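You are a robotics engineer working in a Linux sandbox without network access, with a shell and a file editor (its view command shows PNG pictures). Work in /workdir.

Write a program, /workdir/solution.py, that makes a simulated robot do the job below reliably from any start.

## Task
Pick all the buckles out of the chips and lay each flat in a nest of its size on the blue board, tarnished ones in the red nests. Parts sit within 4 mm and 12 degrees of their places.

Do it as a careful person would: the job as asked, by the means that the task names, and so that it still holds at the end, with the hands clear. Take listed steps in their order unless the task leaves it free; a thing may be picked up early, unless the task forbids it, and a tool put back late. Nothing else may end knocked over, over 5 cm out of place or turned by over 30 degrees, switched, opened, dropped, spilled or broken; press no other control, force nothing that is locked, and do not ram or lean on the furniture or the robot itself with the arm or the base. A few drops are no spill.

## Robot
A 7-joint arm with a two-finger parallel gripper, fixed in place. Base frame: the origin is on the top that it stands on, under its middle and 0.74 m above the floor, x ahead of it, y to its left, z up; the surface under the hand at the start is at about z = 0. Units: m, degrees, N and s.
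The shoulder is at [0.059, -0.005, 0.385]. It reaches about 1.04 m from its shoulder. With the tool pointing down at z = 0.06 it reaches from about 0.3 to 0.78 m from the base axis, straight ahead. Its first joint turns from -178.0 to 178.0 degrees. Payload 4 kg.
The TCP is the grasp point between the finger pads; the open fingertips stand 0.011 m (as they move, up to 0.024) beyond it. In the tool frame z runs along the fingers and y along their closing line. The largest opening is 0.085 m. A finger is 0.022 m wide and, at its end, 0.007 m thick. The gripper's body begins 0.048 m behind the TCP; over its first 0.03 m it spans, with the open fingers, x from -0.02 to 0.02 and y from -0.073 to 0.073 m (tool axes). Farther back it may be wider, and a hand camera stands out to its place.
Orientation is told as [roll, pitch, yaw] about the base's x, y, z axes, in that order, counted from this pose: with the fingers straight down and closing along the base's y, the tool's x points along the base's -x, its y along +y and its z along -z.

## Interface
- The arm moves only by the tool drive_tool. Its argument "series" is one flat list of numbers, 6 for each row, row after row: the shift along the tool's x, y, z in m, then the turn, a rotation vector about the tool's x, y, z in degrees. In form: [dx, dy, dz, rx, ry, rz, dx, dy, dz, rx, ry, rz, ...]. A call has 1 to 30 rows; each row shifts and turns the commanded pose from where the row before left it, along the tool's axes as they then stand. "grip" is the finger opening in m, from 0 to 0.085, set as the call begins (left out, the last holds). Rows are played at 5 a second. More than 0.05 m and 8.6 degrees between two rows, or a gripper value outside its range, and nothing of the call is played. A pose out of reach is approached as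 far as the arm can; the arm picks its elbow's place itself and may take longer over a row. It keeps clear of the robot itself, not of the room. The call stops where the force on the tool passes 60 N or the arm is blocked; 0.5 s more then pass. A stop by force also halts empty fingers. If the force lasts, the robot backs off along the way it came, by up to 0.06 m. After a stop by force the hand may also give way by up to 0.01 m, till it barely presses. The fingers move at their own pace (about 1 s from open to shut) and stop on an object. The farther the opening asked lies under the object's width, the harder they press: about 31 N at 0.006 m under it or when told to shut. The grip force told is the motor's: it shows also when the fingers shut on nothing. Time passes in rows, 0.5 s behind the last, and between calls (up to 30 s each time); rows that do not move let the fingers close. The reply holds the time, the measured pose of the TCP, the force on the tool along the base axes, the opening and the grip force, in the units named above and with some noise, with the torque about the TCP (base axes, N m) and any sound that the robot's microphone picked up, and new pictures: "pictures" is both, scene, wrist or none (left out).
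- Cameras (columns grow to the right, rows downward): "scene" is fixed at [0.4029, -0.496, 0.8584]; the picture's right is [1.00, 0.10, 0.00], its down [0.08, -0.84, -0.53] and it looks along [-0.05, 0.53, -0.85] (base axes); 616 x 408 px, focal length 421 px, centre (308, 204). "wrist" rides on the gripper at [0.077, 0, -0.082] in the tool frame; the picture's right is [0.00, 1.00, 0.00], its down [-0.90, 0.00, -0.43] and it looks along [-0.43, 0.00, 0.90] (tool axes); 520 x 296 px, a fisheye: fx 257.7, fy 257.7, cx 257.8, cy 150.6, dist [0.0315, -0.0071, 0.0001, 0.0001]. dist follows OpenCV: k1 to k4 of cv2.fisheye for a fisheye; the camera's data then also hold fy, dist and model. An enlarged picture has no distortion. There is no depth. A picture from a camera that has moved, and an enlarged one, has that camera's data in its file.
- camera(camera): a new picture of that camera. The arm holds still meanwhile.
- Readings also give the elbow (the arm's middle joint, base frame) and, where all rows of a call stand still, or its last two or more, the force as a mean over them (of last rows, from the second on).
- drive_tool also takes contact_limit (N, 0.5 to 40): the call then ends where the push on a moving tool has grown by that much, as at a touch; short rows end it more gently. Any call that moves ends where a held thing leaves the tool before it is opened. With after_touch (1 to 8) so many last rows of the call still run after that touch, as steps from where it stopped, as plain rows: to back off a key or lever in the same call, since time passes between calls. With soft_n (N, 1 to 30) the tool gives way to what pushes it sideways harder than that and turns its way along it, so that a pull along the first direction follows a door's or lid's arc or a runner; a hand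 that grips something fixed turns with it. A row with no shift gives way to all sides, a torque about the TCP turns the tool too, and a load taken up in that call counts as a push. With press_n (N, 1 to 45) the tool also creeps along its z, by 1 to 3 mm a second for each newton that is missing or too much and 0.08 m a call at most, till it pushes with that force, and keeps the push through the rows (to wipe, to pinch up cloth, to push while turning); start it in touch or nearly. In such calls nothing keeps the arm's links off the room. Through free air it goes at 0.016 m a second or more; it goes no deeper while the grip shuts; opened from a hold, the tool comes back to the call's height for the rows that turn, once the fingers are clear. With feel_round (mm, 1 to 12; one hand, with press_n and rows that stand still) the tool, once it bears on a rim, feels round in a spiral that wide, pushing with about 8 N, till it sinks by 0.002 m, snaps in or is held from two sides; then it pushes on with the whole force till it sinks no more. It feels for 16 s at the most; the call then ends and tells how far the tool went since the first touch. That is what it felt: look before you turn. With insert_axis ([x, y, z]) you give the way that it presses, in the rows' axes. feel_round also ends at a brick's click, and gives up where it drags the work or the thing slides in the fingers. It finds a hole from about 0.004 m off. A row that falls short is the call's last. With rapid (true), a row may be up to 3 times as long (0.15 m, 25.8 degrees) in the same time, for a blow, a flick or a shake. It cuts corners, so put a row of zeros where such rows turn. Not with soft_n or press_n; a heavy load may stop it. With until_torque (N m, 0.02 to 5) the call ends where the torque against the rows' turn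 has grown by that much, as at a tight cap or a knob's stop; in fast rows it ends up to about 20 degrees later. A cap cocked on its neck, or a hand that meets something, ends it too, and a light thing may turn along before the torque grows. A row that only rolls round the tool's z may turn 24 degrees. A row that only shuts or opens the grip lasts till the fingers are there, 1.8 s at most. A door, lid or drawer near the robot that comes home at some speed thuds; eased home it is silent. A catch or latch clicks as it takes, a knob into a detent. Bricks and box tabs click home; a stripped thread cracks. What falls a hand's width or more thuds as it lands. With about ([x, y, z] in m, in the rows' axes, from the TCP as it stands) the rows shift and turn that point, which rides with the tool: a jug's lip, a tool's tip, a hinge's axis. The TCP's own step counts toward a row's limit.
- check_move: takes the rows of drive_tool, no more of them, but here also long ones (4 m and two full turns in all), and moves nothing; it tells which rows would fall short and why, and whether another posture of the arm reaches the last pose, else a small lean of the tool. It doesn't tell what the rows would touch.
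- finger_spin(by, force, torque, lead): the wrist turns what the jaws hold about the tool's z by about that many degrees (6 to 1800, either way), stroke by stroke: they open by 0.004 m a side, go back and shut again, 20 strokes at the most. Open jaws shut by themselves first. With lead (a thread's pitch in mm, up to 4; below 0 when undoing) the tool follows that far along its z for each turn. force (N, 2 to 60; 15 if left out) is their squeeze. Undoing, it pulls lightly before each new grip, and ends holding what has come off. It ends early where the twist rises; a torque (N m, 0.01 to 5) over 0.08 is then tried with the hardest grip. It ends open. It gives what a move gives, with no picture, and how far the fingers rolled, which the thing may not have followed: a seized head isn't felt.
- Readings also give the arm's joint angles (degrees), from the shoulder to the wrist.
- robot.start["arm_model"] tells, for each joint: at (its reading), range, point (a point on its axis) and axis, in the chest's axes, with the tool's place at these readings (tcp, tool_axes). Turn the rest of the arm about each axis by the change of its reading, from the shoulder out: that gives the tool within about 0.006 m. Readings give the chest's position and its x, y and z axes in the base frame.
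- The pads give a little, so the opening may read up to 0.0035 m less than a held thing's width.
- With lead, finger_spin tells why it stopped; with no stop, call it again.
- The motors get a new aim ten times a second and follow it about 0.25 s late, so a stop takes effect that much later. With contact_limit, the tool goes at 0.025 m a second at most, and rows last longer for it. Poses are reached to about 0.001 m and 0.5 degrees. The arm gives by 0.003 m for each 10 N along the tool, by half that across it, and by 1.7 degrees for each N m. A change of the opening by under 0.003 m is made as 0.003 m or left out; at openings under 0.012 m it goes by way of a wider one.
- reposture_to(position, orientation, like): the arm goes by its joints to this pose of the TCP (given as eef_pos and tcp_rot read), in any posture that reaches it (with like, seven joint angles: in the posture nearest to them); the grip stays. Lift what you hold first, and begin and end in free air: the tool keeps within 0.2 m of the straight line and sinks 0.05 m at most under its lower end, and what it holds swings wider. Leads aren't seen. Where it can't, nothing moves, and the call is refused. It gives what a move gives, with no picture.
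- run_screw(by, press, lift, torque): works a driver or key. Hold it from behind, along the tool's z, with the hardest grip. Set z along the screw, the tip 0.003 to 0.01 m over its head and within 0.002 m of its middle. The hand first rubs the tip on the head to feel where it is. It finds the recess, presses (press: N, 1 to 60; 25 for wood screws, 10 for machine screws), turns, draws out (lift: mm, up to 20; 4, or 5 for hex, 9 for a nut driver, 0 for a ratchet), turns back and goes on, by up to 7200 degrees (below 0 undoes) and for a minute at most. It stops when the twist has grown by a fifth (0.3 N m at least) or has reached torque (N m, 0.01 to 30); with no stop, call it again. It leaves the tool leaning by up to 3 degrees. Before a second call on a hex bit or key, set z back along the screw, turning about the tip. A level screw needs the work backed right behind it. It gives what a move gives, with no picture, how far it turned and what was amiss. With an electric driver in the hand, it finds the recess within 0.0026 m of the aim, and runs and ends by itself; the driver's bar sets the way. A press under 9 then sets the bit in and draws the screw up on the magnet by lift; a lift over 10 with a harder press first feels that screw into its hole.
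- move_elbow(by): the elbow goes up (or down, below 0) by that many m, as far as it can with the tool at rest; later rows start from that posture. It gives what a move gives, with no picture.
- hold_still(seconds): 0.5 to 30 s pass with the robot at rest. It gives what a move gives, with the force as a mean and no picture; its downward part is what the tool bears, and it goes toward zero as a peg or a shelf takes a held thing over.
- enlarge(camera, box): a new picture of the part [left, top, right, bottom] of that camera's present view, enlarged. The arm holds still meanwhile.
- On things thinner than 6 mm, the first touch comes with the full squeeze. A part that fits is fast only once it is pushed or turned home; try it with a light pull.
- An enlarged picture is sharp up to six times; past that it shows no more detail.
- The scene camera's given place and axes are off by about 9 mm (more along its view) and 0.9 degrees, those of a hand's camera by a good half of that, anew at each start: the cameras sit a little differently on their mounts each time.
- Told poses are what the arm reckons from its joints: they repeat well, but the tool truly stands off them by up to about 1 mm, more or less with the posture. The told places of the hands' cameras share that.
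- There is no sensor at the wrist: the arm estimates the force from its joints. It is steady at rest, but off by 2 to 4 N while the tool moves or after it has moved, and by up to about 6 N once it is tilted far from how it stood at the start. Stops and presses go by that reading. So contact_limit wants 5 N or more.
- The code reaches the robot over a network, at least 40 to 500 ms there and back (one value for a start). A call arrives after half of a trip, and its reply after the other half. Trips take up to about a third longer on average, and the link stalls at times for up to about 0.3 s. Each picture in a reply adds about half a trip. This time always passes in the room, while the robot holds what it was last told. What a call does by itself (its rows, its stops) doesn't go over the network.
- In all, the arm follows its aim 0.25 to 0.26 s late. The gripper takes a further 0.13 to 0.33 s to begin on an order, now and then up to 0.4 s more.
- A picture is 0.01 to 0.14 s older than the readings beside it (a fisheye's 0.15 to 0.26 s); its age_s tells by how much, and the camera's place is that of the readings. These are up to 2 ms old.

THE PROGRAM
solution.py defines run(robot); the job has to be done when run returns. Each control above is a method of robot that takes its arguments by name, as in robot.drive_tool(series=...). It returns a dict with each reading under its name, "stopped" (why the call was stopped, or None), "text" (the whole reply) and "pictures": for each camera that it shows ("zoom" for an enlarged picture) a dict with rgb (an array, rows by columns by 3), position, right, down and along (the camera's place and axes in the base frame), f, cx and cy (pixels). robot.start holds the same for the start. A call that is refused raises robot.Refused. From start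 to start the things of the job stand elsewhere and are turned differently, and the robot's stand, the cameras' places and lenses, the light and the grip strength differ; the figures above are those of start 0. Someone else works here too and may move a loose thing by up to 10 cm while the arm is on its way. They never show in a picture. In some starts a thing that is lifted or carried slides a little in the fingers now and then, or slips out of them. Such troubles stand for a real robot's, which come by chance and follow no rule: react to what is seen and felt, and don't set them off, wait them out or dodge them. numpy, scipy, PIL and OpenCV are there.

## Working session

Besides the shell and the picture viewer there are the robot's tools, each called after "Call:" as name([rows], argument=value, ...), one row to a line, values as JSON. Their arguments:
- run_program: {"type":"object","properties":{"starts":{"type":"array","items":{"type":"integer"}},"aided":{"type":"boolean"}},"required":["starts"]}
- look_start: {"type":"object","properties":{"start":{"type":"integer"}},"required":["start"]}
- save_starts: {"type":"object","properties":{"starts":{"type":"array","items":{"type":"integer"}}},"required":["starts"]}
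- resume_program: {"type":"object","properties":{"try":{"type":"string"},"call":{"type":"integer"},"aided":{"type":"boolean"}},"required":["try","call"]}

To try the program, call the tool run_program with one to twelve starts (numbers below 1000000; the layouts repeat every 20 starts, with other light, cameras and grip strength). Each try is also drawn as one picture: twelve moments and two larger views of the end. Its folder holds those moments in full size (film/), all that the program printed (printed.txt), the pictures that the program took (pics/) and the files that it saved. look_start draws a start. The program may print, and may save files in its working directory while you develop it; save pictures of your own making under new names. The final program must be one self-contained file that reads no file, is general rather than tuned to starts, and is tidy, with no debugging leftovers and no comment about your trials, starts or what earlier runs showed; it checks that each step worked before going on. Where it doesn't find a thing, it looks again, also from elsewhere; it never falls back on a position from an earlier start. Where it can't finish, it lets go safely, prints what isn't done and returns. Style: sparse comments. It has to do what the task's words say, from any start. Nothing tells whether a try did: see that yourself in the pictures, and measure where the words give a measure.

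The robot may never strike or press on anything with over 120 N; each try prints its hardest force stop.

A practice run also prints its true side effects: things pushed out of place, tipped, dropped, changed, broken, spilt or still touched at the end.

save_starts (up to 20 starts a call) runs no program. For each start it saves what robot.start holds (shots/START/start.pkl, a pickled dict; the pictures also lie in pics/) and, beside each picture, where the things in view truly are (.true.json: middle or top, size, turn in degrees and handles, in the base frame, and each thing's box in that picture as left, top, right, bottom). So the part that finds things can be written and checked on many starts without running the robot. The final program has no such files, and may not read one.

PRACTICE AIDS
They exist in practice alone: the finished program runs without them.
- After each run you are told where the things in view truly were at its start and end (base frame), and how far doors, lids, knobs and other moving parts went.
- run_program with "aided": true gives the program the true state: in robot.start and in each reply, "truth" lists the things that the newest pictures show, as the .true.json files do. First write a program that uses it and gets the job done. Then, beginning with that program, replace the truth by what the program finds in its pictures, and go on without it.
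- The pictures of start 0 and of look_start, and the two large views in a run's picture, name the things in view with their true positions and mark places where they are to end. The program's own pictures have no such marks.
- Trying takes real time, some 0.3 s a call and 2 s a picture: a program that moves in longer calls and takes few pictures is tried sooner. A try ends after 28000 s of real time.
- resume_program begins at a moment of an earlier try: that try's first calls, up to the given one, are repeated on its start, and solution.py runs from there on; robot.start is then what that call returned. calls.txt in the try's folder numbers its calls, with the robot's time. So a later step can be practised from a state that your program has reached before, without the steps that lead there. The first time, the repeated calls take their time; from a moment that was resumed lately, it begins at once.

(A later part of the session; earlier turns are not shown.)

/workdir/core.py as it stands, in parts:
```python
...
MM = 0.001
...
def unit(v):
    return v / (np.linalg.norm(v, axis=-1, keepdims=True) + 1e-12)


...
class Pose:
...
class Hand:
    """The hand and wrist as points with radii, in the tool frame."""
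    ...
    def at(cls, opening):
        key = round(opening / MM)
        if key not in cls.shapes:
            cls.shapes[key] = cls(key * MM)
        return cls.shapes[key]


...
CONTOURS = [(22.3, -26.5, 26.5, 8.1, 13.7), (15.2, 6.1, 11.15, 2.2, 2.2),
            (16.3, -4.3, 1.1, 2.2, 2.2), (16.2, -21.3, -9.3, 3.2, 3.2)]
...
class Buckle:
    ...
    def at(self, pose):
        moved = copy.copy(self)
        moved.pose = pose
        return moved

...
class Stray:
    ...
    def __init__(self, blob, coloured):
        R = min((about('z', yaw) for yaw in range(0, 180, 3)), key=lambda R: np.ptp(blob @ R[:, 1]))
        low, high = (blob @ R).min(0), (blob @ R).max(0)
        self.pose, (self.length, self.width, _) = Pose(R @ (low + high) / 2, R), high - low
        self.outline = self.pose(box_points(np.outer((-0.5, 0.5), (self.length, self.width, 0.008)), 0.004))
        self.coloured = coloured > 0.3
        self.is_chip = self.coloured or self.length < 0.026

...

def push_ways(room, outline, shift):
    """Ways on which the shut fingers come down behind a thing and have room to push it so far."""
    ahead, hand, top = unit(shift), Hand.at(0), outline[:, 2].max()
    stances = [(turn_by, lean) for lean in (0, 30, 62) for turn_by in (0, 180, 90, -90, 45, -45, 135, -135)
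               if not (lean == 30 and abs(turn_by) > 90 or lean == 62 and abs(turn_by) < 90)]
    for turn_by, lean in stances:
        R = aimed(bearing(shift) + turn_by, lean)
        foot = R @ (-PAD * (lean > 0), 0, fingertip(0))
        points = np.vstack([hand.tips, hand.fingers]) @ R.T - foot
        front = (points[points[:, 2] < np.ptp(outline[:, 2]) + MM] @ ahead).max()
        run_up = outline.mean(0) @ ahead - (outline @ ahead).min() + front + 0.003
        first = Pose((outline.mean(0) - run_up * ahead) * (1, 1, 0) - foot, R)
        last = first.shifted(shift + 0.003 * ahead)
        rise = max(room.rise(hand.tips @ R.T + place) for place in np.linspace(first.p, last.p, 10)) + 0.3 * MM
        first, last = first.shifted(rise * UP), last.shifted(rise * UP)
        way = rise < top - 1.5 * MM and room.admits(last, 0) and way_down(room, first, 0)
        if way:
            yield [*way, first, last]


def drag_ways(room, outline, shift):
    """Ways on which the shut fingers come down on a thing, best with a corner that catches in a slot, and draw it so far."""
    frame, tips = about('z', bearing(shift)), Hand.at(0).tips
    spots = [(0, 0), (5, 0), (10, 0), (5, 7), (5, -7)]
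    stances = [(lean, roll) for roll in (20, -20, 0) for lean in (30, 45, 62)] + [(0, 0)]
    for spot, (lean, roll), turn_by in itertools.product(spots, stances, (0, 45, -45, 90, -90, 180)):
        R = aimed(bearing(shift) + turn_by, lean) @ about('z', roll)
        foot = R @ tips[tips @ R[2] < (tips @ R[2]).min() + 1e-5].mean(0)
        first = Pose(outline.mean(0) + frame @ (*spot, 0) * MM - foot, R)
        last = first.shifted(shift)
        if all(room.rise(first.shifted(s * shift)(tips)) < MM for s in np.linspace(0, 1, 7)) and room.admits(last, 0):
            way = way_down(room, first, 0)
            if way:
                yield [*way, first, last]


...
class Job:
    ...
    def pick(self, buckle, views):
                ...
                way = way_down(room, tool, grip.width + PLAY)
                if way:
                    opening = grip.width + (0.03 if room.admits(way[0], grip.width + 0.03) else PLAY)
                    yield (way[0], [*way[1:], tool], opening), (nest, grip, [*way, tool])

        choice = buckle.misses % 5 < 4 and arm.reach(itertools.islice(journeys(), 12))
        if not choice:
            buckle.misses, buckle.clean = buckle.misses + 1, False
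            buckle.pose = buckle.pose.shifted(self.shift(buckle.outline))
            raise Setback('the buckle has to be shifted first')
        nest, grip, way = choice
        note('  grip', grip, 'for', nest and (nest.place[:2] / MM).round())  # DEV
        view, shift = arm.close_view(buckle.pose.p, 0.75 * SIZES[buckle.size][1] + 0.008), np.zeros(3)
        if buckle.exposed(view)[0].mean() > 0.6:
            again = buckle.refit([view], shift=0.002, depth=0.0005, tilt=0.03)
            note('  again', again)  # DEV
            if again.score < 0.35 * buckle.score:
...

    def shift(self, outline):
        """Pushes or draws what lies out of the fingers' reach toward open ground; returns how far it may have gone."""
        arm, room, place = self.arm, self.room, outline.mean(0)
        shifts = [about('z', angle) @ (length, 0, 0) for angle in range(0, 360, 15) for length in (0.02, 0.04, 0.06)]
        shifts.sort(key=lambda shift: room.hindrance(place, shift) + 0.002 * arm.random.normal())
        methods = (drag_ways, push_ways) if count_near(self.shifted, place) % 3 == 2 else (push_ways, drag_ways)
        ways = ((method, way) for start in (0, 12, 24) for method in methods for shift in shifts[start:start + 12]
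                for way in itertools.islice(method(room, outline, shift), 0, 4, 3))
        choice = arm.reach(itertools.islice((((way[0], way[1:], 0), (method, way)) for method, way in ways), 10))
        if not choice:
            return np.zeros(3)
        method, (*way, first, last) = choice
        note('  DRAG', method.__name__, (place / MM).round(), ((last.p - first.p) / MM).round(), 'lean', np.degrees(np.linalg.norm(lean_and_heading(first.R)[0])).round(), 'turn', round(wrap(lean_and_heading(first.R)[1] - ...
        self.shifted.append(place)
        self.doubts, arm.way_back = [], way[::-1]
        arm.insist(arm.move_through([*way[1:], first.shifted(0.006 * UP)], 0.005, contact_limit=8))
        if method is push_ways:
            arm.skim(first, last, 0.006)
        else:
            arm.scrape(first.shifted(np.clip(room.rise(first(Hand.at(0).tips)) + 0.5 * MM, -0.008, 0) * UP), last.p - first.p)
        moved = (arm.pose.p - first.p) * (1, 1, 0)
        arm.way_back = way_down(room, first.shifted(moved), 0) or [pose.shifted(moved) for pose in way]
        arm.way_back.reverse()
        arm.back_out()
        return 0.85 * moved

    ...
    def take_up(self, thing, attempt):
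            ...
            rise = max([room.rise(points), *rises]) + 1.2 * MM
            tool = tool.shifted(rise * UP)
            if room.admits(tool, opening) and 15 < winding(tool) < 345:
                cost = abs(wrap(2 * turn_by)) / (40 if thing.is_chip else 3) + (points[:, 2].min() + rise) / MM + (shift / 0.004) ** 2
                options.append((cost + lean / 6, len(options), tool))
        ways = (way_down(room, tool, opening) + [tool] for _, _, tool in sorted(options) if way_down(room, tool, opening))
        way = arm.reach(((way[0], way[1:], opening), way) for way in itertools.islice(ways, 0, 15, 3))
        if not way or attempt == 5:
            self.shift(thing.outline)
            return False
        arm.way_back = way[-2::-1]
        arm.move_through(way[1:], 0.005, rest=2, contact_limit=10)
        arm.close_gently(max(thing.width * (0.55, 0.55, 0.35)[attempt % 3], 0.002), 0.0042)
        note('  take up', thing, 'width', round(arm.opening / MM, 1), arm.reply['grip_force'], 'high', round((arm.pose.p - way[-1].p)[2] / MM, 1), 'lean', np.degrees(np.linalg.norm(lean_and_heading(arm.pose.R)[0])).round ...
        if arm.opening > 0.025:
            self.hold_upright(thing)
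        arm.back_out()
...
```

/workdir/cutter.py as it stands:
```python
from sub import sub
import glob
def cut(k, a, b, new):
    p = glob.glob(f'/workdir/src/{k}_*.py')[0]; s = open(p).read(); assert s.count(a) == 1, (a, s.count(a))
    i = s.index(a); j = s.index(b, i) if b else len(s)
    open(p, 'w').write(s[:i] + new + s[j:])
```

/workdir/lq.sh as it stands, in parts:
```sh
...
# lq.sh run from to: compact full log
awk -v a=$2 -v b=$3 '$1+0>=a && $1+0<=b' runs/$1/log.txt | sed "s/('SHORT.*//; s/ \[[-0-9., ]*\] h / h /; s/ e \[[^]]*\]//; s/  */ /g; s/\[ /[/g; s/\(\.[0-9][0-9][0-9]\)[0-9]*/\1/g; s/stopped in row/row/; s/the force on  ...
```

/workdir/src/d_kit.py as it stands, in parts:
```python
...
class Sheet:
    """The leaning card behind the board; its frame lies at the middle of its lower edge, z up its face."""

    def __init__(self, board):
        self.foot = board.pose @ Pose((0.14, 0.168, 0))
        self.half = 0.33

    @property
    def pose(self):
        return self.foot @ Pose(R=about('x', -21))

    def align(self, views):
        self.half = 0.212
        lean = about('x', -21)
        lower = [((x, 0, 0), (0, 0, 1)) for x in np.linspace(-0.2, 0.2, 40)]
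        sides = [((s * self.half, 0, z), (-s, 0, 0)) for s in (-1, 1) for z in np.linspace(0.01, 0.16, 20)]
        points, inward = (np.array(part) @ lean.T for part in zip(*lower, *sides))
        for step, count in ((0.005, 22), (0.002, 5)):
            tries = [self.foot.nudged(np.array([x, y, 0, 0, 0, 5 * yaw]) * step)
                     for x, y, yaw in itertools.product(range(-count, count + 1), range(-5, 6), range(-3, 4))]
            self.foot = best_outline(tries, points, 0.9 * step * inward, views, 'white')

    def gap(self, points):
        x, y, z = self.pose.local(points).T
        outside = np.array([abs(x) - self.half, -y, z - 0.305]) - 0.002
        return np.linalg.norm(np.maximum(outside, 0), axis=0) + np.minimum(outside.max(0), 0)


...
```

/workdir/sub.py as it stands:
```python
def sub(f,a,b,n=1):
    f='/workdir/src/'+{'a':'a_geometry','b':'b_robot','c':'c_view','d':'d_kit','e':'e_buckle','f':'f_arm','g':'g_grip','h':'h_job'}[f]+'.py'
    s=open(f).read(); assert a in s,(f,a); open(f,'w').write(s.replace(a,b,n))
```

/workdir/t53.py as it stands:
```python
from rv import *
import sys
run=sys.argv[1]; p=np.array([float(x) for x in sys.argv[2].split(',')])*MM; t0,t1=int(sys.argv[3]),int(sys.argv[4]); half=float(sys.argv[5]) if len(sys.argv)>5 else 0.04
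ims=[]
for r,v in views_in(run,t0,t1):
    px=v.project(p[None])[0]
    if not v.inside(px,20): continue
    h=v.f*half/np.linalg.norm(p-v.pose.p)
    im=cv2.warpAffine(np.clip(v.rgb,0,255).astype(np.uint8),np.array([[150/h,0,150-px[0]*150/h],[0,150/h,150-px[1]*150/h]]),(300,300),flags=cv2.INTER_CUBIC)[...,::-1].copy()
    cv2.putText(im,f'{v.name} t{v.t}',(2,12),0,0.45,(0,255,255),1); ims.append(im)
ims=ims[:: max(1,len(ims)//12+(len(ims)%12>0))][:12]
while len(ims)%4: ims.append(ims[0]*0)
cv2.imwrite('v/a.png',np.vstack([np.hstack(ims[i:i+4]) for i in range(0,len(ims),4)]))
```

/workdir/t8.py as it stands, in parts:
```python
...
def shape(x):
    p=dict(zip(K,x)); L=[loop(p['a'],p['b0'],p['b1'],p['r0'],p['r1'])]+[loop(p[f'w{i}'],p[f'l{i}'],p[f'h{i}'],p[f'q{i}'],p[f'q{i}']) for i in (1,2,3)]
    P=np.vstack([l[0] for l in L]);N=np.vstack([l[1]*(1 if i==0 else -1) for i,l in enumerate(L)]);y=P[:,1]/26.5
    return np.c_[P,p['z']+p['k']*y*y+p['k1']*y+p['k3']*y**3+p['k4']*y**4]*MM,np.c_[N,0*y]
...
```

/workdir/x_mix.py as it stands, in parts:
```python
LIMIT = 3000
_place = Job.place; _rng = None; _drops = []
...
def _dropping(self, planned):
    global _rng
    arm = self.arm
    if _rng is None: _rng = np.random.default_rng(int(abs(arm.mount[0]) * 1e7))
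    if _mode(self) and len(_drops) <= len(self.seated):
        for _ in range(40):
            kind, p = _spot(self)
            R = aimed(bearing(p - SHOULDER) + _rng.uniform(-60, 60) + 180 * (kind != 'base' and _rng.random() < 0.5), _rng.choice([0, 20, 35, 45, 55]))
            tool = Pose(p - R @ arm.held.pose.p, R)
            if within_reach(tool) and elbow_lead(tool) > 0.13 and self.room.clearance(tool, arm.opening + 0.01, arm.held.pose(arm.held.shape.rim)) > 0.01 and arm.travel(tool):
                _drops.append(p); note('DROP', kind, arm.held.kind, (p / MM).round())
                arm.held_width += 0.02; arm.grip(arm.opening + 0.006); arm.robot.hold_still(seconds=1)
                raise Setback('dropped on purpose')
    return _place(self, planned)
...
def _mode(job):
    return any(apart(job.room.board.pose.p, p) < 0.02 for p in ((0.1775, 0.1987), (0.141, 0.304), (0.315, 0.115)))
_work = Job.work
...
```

```bash
cd /workdir && awk '$1+0>=1367 && $1+0<=1375 || $1+0>=1415 && $1+0<=1422' runs/024_start229/log.txt | sed "s/('SHORT.*//; s/ q \[[^]]*\]//; s/  */ /g; s/\[ /[/g" | cut -c1-190; awk '$1+0>=2110 && $1+0<=2120' runs/024_start224/log.txt | sed "s/('SHORT.*//; s/ q \[[^]]*\]//; s/  */ /g; s/\[ /[/g" | cut -c1-190;  python3 t53.py 024_start229 218,1,2 1340 1500 0.04
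```

```text
1367 at [0.2219 0.0009 0.0635] [11.4, 28.2, 67.6] h 43 F [0.4, -0.5, 0.8] w 0.0 31.6 e [0.4 -0.3 -0.4] 
1367 DRAG drag_ways [218. 1. 2.] [42. 42. 0.] lean 30.0 turn 20
1368 at [0.2154 0.0037 0.0349] [10.9, 27.7, 67.9] h 42 F [-0.1, 0.8, 0.5] w 0.0 32.0 e [-0.8 -0.2 -0.5] 
1370 at [0.2164 0.004 0.0289] [10.9, 28.2, 67.9] h 42 F [0.0, 0.1, 1.4] w 0.0 31.9 e [0.2 0.1 0.7] 
1371 at [0.2162 0.0041 0.0282] [10.9, 28.2, 67.8] h 42 F [0.2, 0.1, 6.5] w 0.0 31.9 e [-0.2 0.1 1.3] 
1374 at [0.2583 0.0459 0.0271] [11.1, 28.1, 67.9] h 38 F [-0.9, -0.3, 0.8] w 0.0 31.5 e [-0.3 -0.6 -1.1] 
1375 at [0.2637 0.0433 0.0639] [11.1, 28.0, 67.4] h 39 F [-0.8, 1.1, -0.4] w 0.0 32.4 e [0.1 0.2 0. ] 
1375 SETBACK the buckle has to be shifted first
1415 at [0.2193 0.0192 0.0617] [-18.8, 41.7, 62.9] h 14 F [0.3, 1.2, 1.7] w 0.0 33.3 e [1. 0.2 -0.1] 
1415 DRAG drag_ways [223. 9. 1.] [28. 28. 0.] lean 45.0 turn 25
1417 at [0.2262 0.0166 0.0342] [-18.7, 41.7, 62.9] h 15 F [0.4, 1.6, 2.2] w 0.0 32.6 e [-0.3 -0.3 0.4] 
1418 at [0.2263 0.0169 0.0271] [-18.7, 41.7, 62.8] h 15 F [0.9, 2.3, 4.3] w 0.0 33.1 e [-0.2 -0. 0.1] 
1421 at [0.2542 0.0447 0.0267] [-18.7, 41.6, 62.9] h 16 F [0.5, 0.6, 2.0] w 0.0 33.0 e [-0.4 -0.5 -0.4] 
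1422 at [0.2468 0.0476 0.062 ] [-19.3, 41.5, 62.5] h 15 F [1.1, 1.8, 0.1] w 0.0 32.8 e [0.8 0.8 0.2] 
1422 SETBACK the buckle has to be shifted first
2110 at [0.1475 -0.0048 0.0599] [18.2, 41.2, 25.8] h 380 F [0.4, -2.6, 0.9] w 0.0 25.5 e [0.8 -0.2 0.2] 
2110 DRAG drag_ways [136. 0. -1.] [60. 0. 0.] lean 45.0 turn 20
2112 at [0.1445 0.003 0.0316] [18.5, 41.6, 26.9] h 379 F [-0.7, -1.6, 2.0] w 0.0 25.2 e [-0.1 -0.6 -0.1] 
2113 at [0.1451 0.004 0.0273] [19.0, 42.0, 27.2] h 379 F [-0.7, -0.4, 4.5] w 0.0 25.7 e [0.5 0.4 1.6] 
2114 at [0.1451 0.004 0.0269] [19.1, 42.1, 27.3] h 379 F [0.0, -0.4, 10.0] w 0.0 22.0 e [0. 0. 1.6] 
2118 at [0.2045 0.003 0.0252] [19.0, 42.0, 27.2] h 379 F [-2.9, -0.5, 2.1] w 0.0 25.7 e [-0.6 -1. -1.7] 
2120 at [0.2075 -0.0056 0.06 ] [18.9, 41.2, 27.2] h 381 F [-0.3, -1.2, -0.2] w 0.0 25.9 e [0.9 -0.4 0.3] 
2120 SETBACK the buckle has to be shifted first
```

View /workdir/v/a.png

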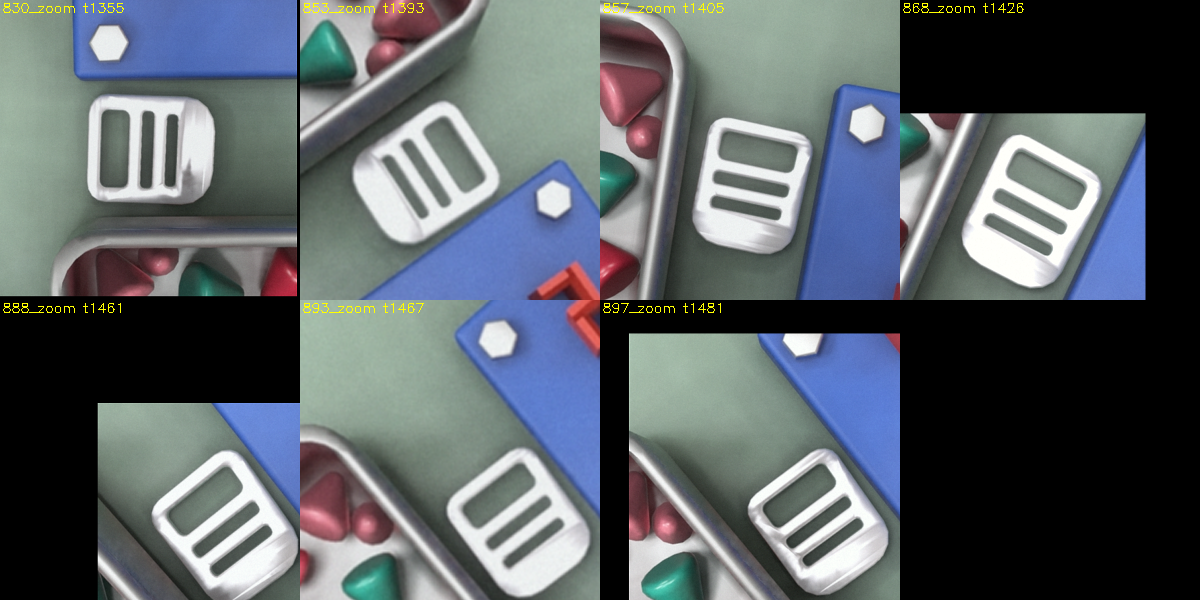

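```bash
cd /workdir && cat > e12.py <<'E'
from cutter import *
sub('e', '''    @property
    def laden(self):''', '''    @property
    def hook(self):
        """The middle of the wide slot."""
        return self.pose((0, np.mean(CONTOURS[-1][1:3]) * self.shape.scale, 0))

    @property
    def laden(self):''')
sub('e', '''        self.coloured = coloured > 0.3
''', '''        self.hook, self.coloured = self.pose.p, coloured > 0.3
''')
sub('g', '''def push_ways(room, outline, shift):
    """Ways on which the shut fingers come down behind a thing and have room to push it so far."""
    ahead, hand, top = unit(shift), Hand.at(0), outline[:, 2].max()
''', '''def push_ways(room, thing, shift):
    """Ways on which the shut fingers come down behind a thing and have room to push it so far."""
    ahead, hand, outline = unit(shift), Hand.at(0), thing.outline
''')
sub('g', 'way = rise < top - 1.5 * MM and', 'way = rise < outline[:, 2].max() - 1.5 * MM and')
sub('g', 'def drag_ways(room, outline, shift):', 'def drag_ways(room, thing, shift):')
sub('g', "    spots = [(0, 0), (5, 0), (10, 0), (5, 7), (5, -7)]\n", "    spots = [thing.hook, *(thing.pose.p + frame @ (x, y, 0) * MM for x, y in ((0, 0), (5, 0), (10, 0), (5, 7), (5, -7)))]\n")
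sub('g', "first = Pose(outline.mean(0) + frame @ (*spot, 0) * MM - foot, R)", "first = Pose(spot - foot, R)")
sub('h', "self.shift(buckle.outline)", "self.shift(buckle)")
sub('h', "self.shift(thing.outline)", "self.shift(thing)")
sub('h', "def shift(self, outline):", "def shift(self, thing):")
sub('h', "self.arm, self.room, outline.mean(0)", "self.arm, self.room, thing.pose.p")
sub('h', "method(room, outline, shift)", "method(room, thing, shift)")
s=open('x_mix.py').read()
s=s.replace("LIMIT = 3000","LIMIT = 4200").replace("len(_drops) <= len(self.seated):","len(_drops) <= min(len(self.seated), 2):").replace("((0.1775, 0.1987), (0.141, 0.304), (0.315, 0.115))","((0.1775, 0.1987),)")
open('x_mix.py','w').write(s)
E
python3 e12.py && python3 build.py x_mix.py && cat t36.py | head -50 && time timeout 500 python3 t36.py 2>&1 | tail -8
```

```text
import json, types, os, importlib.util, sys
os.makedirs('/tmp/t36', exist_ok=True); os.chdir('/tmp/t36')
spec = importlib.util.spec_from_file_location('S', '/workdir/solution.py'); S = importlib.util.module_from_spec(spec); spec.loader.exec_module(S)
globals().update({k: v for k, v in vars(S).items() if not k.startswith('__')})
import pickle
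start = pickle.load(open('/workdir/shots/0/start.pkl', 'rb'))
class Refused(Exception): pass
class Robot:
    Refused = Refused; block = 0; force = 5.0
    def __init__(s): s.start = dict(start); s.pose = Pose(start['eef_pos'], DOWN); s.w = 0.085
    def reply(s, **k):
        e = Rotation.from_matrix(s.pose.R @ DOWN).as_euler('xyz', degrees=True)
        return dict(s.start, eef_pos=s.pose.p.tolist(), tcp_rot=e.tolist(), width=s.w, grip_force=s.force*(s.w<=s.block), stopped=None, text="", **k)
    def drive_tool(s, series, grip=None, **k):
        for r in np.reshape(series, (-1, 6)): s.pose = s.pose @ Pose(r[:3], turn(np.radians(r[3:])))
        if grip is not None: s.w = max(grip, s.block)
        return s.reply()
    def check_move(s, series): return {}
    def hold_still(s, seconds): return s.reply()
    def move_elbow(s, by): return s.reply()
    def enlarge(s, camera, box):
        c = s.pose @ CAMERA
        return s.reply(pictures={'zoom': dict(rgb=np.random.randint(0, 255, (600, 600, 3)).astype(np.uint8), position=c.p, right=c.R[:, 0], down=c.R[:, 1], along=c.R[:, 2], f=900, cx=300, cy=450)})
job = Job(Robot()); room = job.room
room.board = Board(Pose((0.086, 0.266, 0))); room.sheet = Sheet(room.board); room.tray = Tray(room.board.pose @ Pose((0.37, 0.006, 0)))
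room.sheet.half = 0.212; room.sheet.foot = room.board.pose @ Pose((0.17, 0.16, 0))
for i in (0, 1):
    nest = room.board.nests[i]; b = Buckle('small', Pose()); b.expect(room.board.pose @ nest.seat, 0.004, 0.004); job.loose = [b]
    job.arm.travel(Pose((0.1, 0.33, 0.2), aimed(90)))
    print(job.shove(b, nest, resting(0.004)), len(b.guesses))
    job.handle(b); print(job.loose, b.misses)
b = Buckle('small', Pose((0.4, 0, 0.002))); print(job.check_side(b, []))
print(os.listdir('views'))

import time
R = job.arm.robot; job.loose = []; job.steps = 1
for blk, L, chip in ((0.009, 0.014, 1), (0.033, 0.036, 0)):
    t0 = time.time(); R.block = blk
    th = Stray(np.random.rand(300, 3) * (L, 0.006, 0) + room.board.pose((0.4, -0.23, 0.004)), chip)
    print(th, job.take_up(th, 0 if chip else 90), job.arm.held, time.time() - t0)
    job.set_down() if job.arm.held else job.put_back()
    print(job.loose)
R.block = 0; job.strays = [th]; job.clear_away(th); job.look_round(); print(job.strays)
b = Buckle('small', room.tray.pose @ Pose((0.15, 0.1, 0.008))); job.loose = [b]; print(job.shift(b.pose(b.shape.rim))); job.recover(); print(b)
for p in ((0.108, -0.067, 0.004), (0.116, 0.04, 0.002), (0.1, -0.1, 0.002), (0.154, 0.211, 0.014)):
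    t0 = time.time(); print(p, job.shift(Buckle("small", Pose(p)).shape.rim + p), time.time() - t0)
v = job.arm.look_at(b.pose.p, 0.15, 0.04); b.covered = 0.1
b.score = -1; R.block = 0.0332; R.force = 25
job.attempt(job.pick, b, [v]); job.arm.held = None
b = Buckle('small', Pose((0.125, 0.04, 0.002), about('z', 20))); b.score = -1; job.loose = [b]; v = job.arm.look_at(b.pose.p, 0.15, 0.04)
Traceback (most recent call last):
  File "/workdir/t36.py", line 44, in <module>
    b = Buckle('small', room.tray.pose @ Pose((0.15, 0.1, 0.008))); job.loose = [b]; print(job.shift(b.pose(b.shape.rim))); job.recover(); print(b)
                                                                                           ~~~~~~~~~^^^^^^^^^^^^^^^^^^^^^
  File "/workdir/solution.py", line 2000, in shift
    arm, room, place = self.arm, self.room, thing.pose.p
                                            ^^^^^^^^^^
AttributeError: 'numpy.ndarray' object has no attribute 'pose'
real	0m37.752s
user	0m37.203s
sys	0m0.313s
```

```bash
cd /workdir && sed -i 's/job.shift(b.pose(b.shape.rim))/job.shift(b)/; s/job.shift(Buckle("small", Pose(p)).shape.rim + p)/job.shift(Buckle("small", Pose(p)))/' t36.py && sed -n '50,70p' t36.py && time timeout 560 python3 t36.py 2>&1 | tail -12 | cut -c1-200; grep -c . /tmp/t36/log.txt; grep 'closed\|ease\|DRAG\|seen' /tmp/t36/log.txt | tail -12 | cut -c1-150
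```

```text
b = Buckle('small', Pose((0.125, 0.04, 0.002), about('z', 20))); b.score = -1; job.loose = [b]; v = job.arm.look_at(b.pose.p, 0.15, 0.04)
job.attempt(job.pick, b, [v]); print(job.arm.held); job.attempt(job.place, None)
print(os.popen('grep -v "    at" log.txt | tail -32 | cut -c1-150').read())
  42   closed 33.2 of 33.2 high 0.0 25
  42   squeezed 33.2 25
  42   shed 62 0
  42   held <small [566.5 341.5  51.5] yaw 2.6 tilt 57.2 s 0.04 c 0.00 b -0.11> was 0.0 change [ 1.6 -0.5  0.3] [1.3 4.8 1.9] 
  42 SETBACK no buckle shows in the fingers
  44   option 6.8 risk 0.0 of 690
  44   grip <grip h 0 lean 45 along 4.1 sink 3.0 bite 1.8 span 3.9> for None
  44   closed 33.2 of 33.2 high 0.0 25
  44   place small [ 36. -42.] drop 7.4 short 0.0
  44   held <small [122.9 224.7  38.6] yaw 4.4 tilt 29.3 s 0.07 c 0.03 b -0.08> was 0.01 change [-5.5  0.6  4.1] [ -8.  -28.2   4.3] 
  44 SETBACK no buckle shows in the fingers

205
   1   seen <small [-22.6 170.   20.1] yaw 1.1 tilt 0.7 s 0.05 c 0.04 b -0.08> guessed 0.03 
   2   seen <small [-22.6 170.1  20.2] yaw 2.8 tilt 0.7 s 0.04 c 0.05 b -0.10> guessed 0.02 
   7   seen <small [ 51.1 178.2  23.9] yaw -0.4 tilt 13.3 s 0.06 c 0.03 b -0.09> guessed 0.05 
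   8   seen <small [ 49.  173.5  20. ] yaw 3.5 tilt 0.7 s -0.00 c 0.04 b -0.09> guessed 0.02 
  37   DRAG drag_ways [606. 372.   8.] [-28. -28.   0.] lean 30.0 turn -20
  38   DRAG drag_ways [108. -67.   4.] [ 58. -16.   0.] lean 62.0 turn -20
  39   DRAG drag_ways [116.  40.   2.] [60.  0.  0.] lean 62.0 turn -20
  40   DRAG push_ways [ 100. -100.    2.] [61. 16.  0.] lean 62.0 turn -90
  41   DRAG drag_ways [154. 211.  14.] [16. 58.  0.] lean 45.0 turn -70
  42   closed 33.2 of 33.2 high 0.0 25
  44   closed 33.2 of 33.2 high 0.0 25
real	0m45.368s
user	0m44.663s
sys	0m0.347s
```

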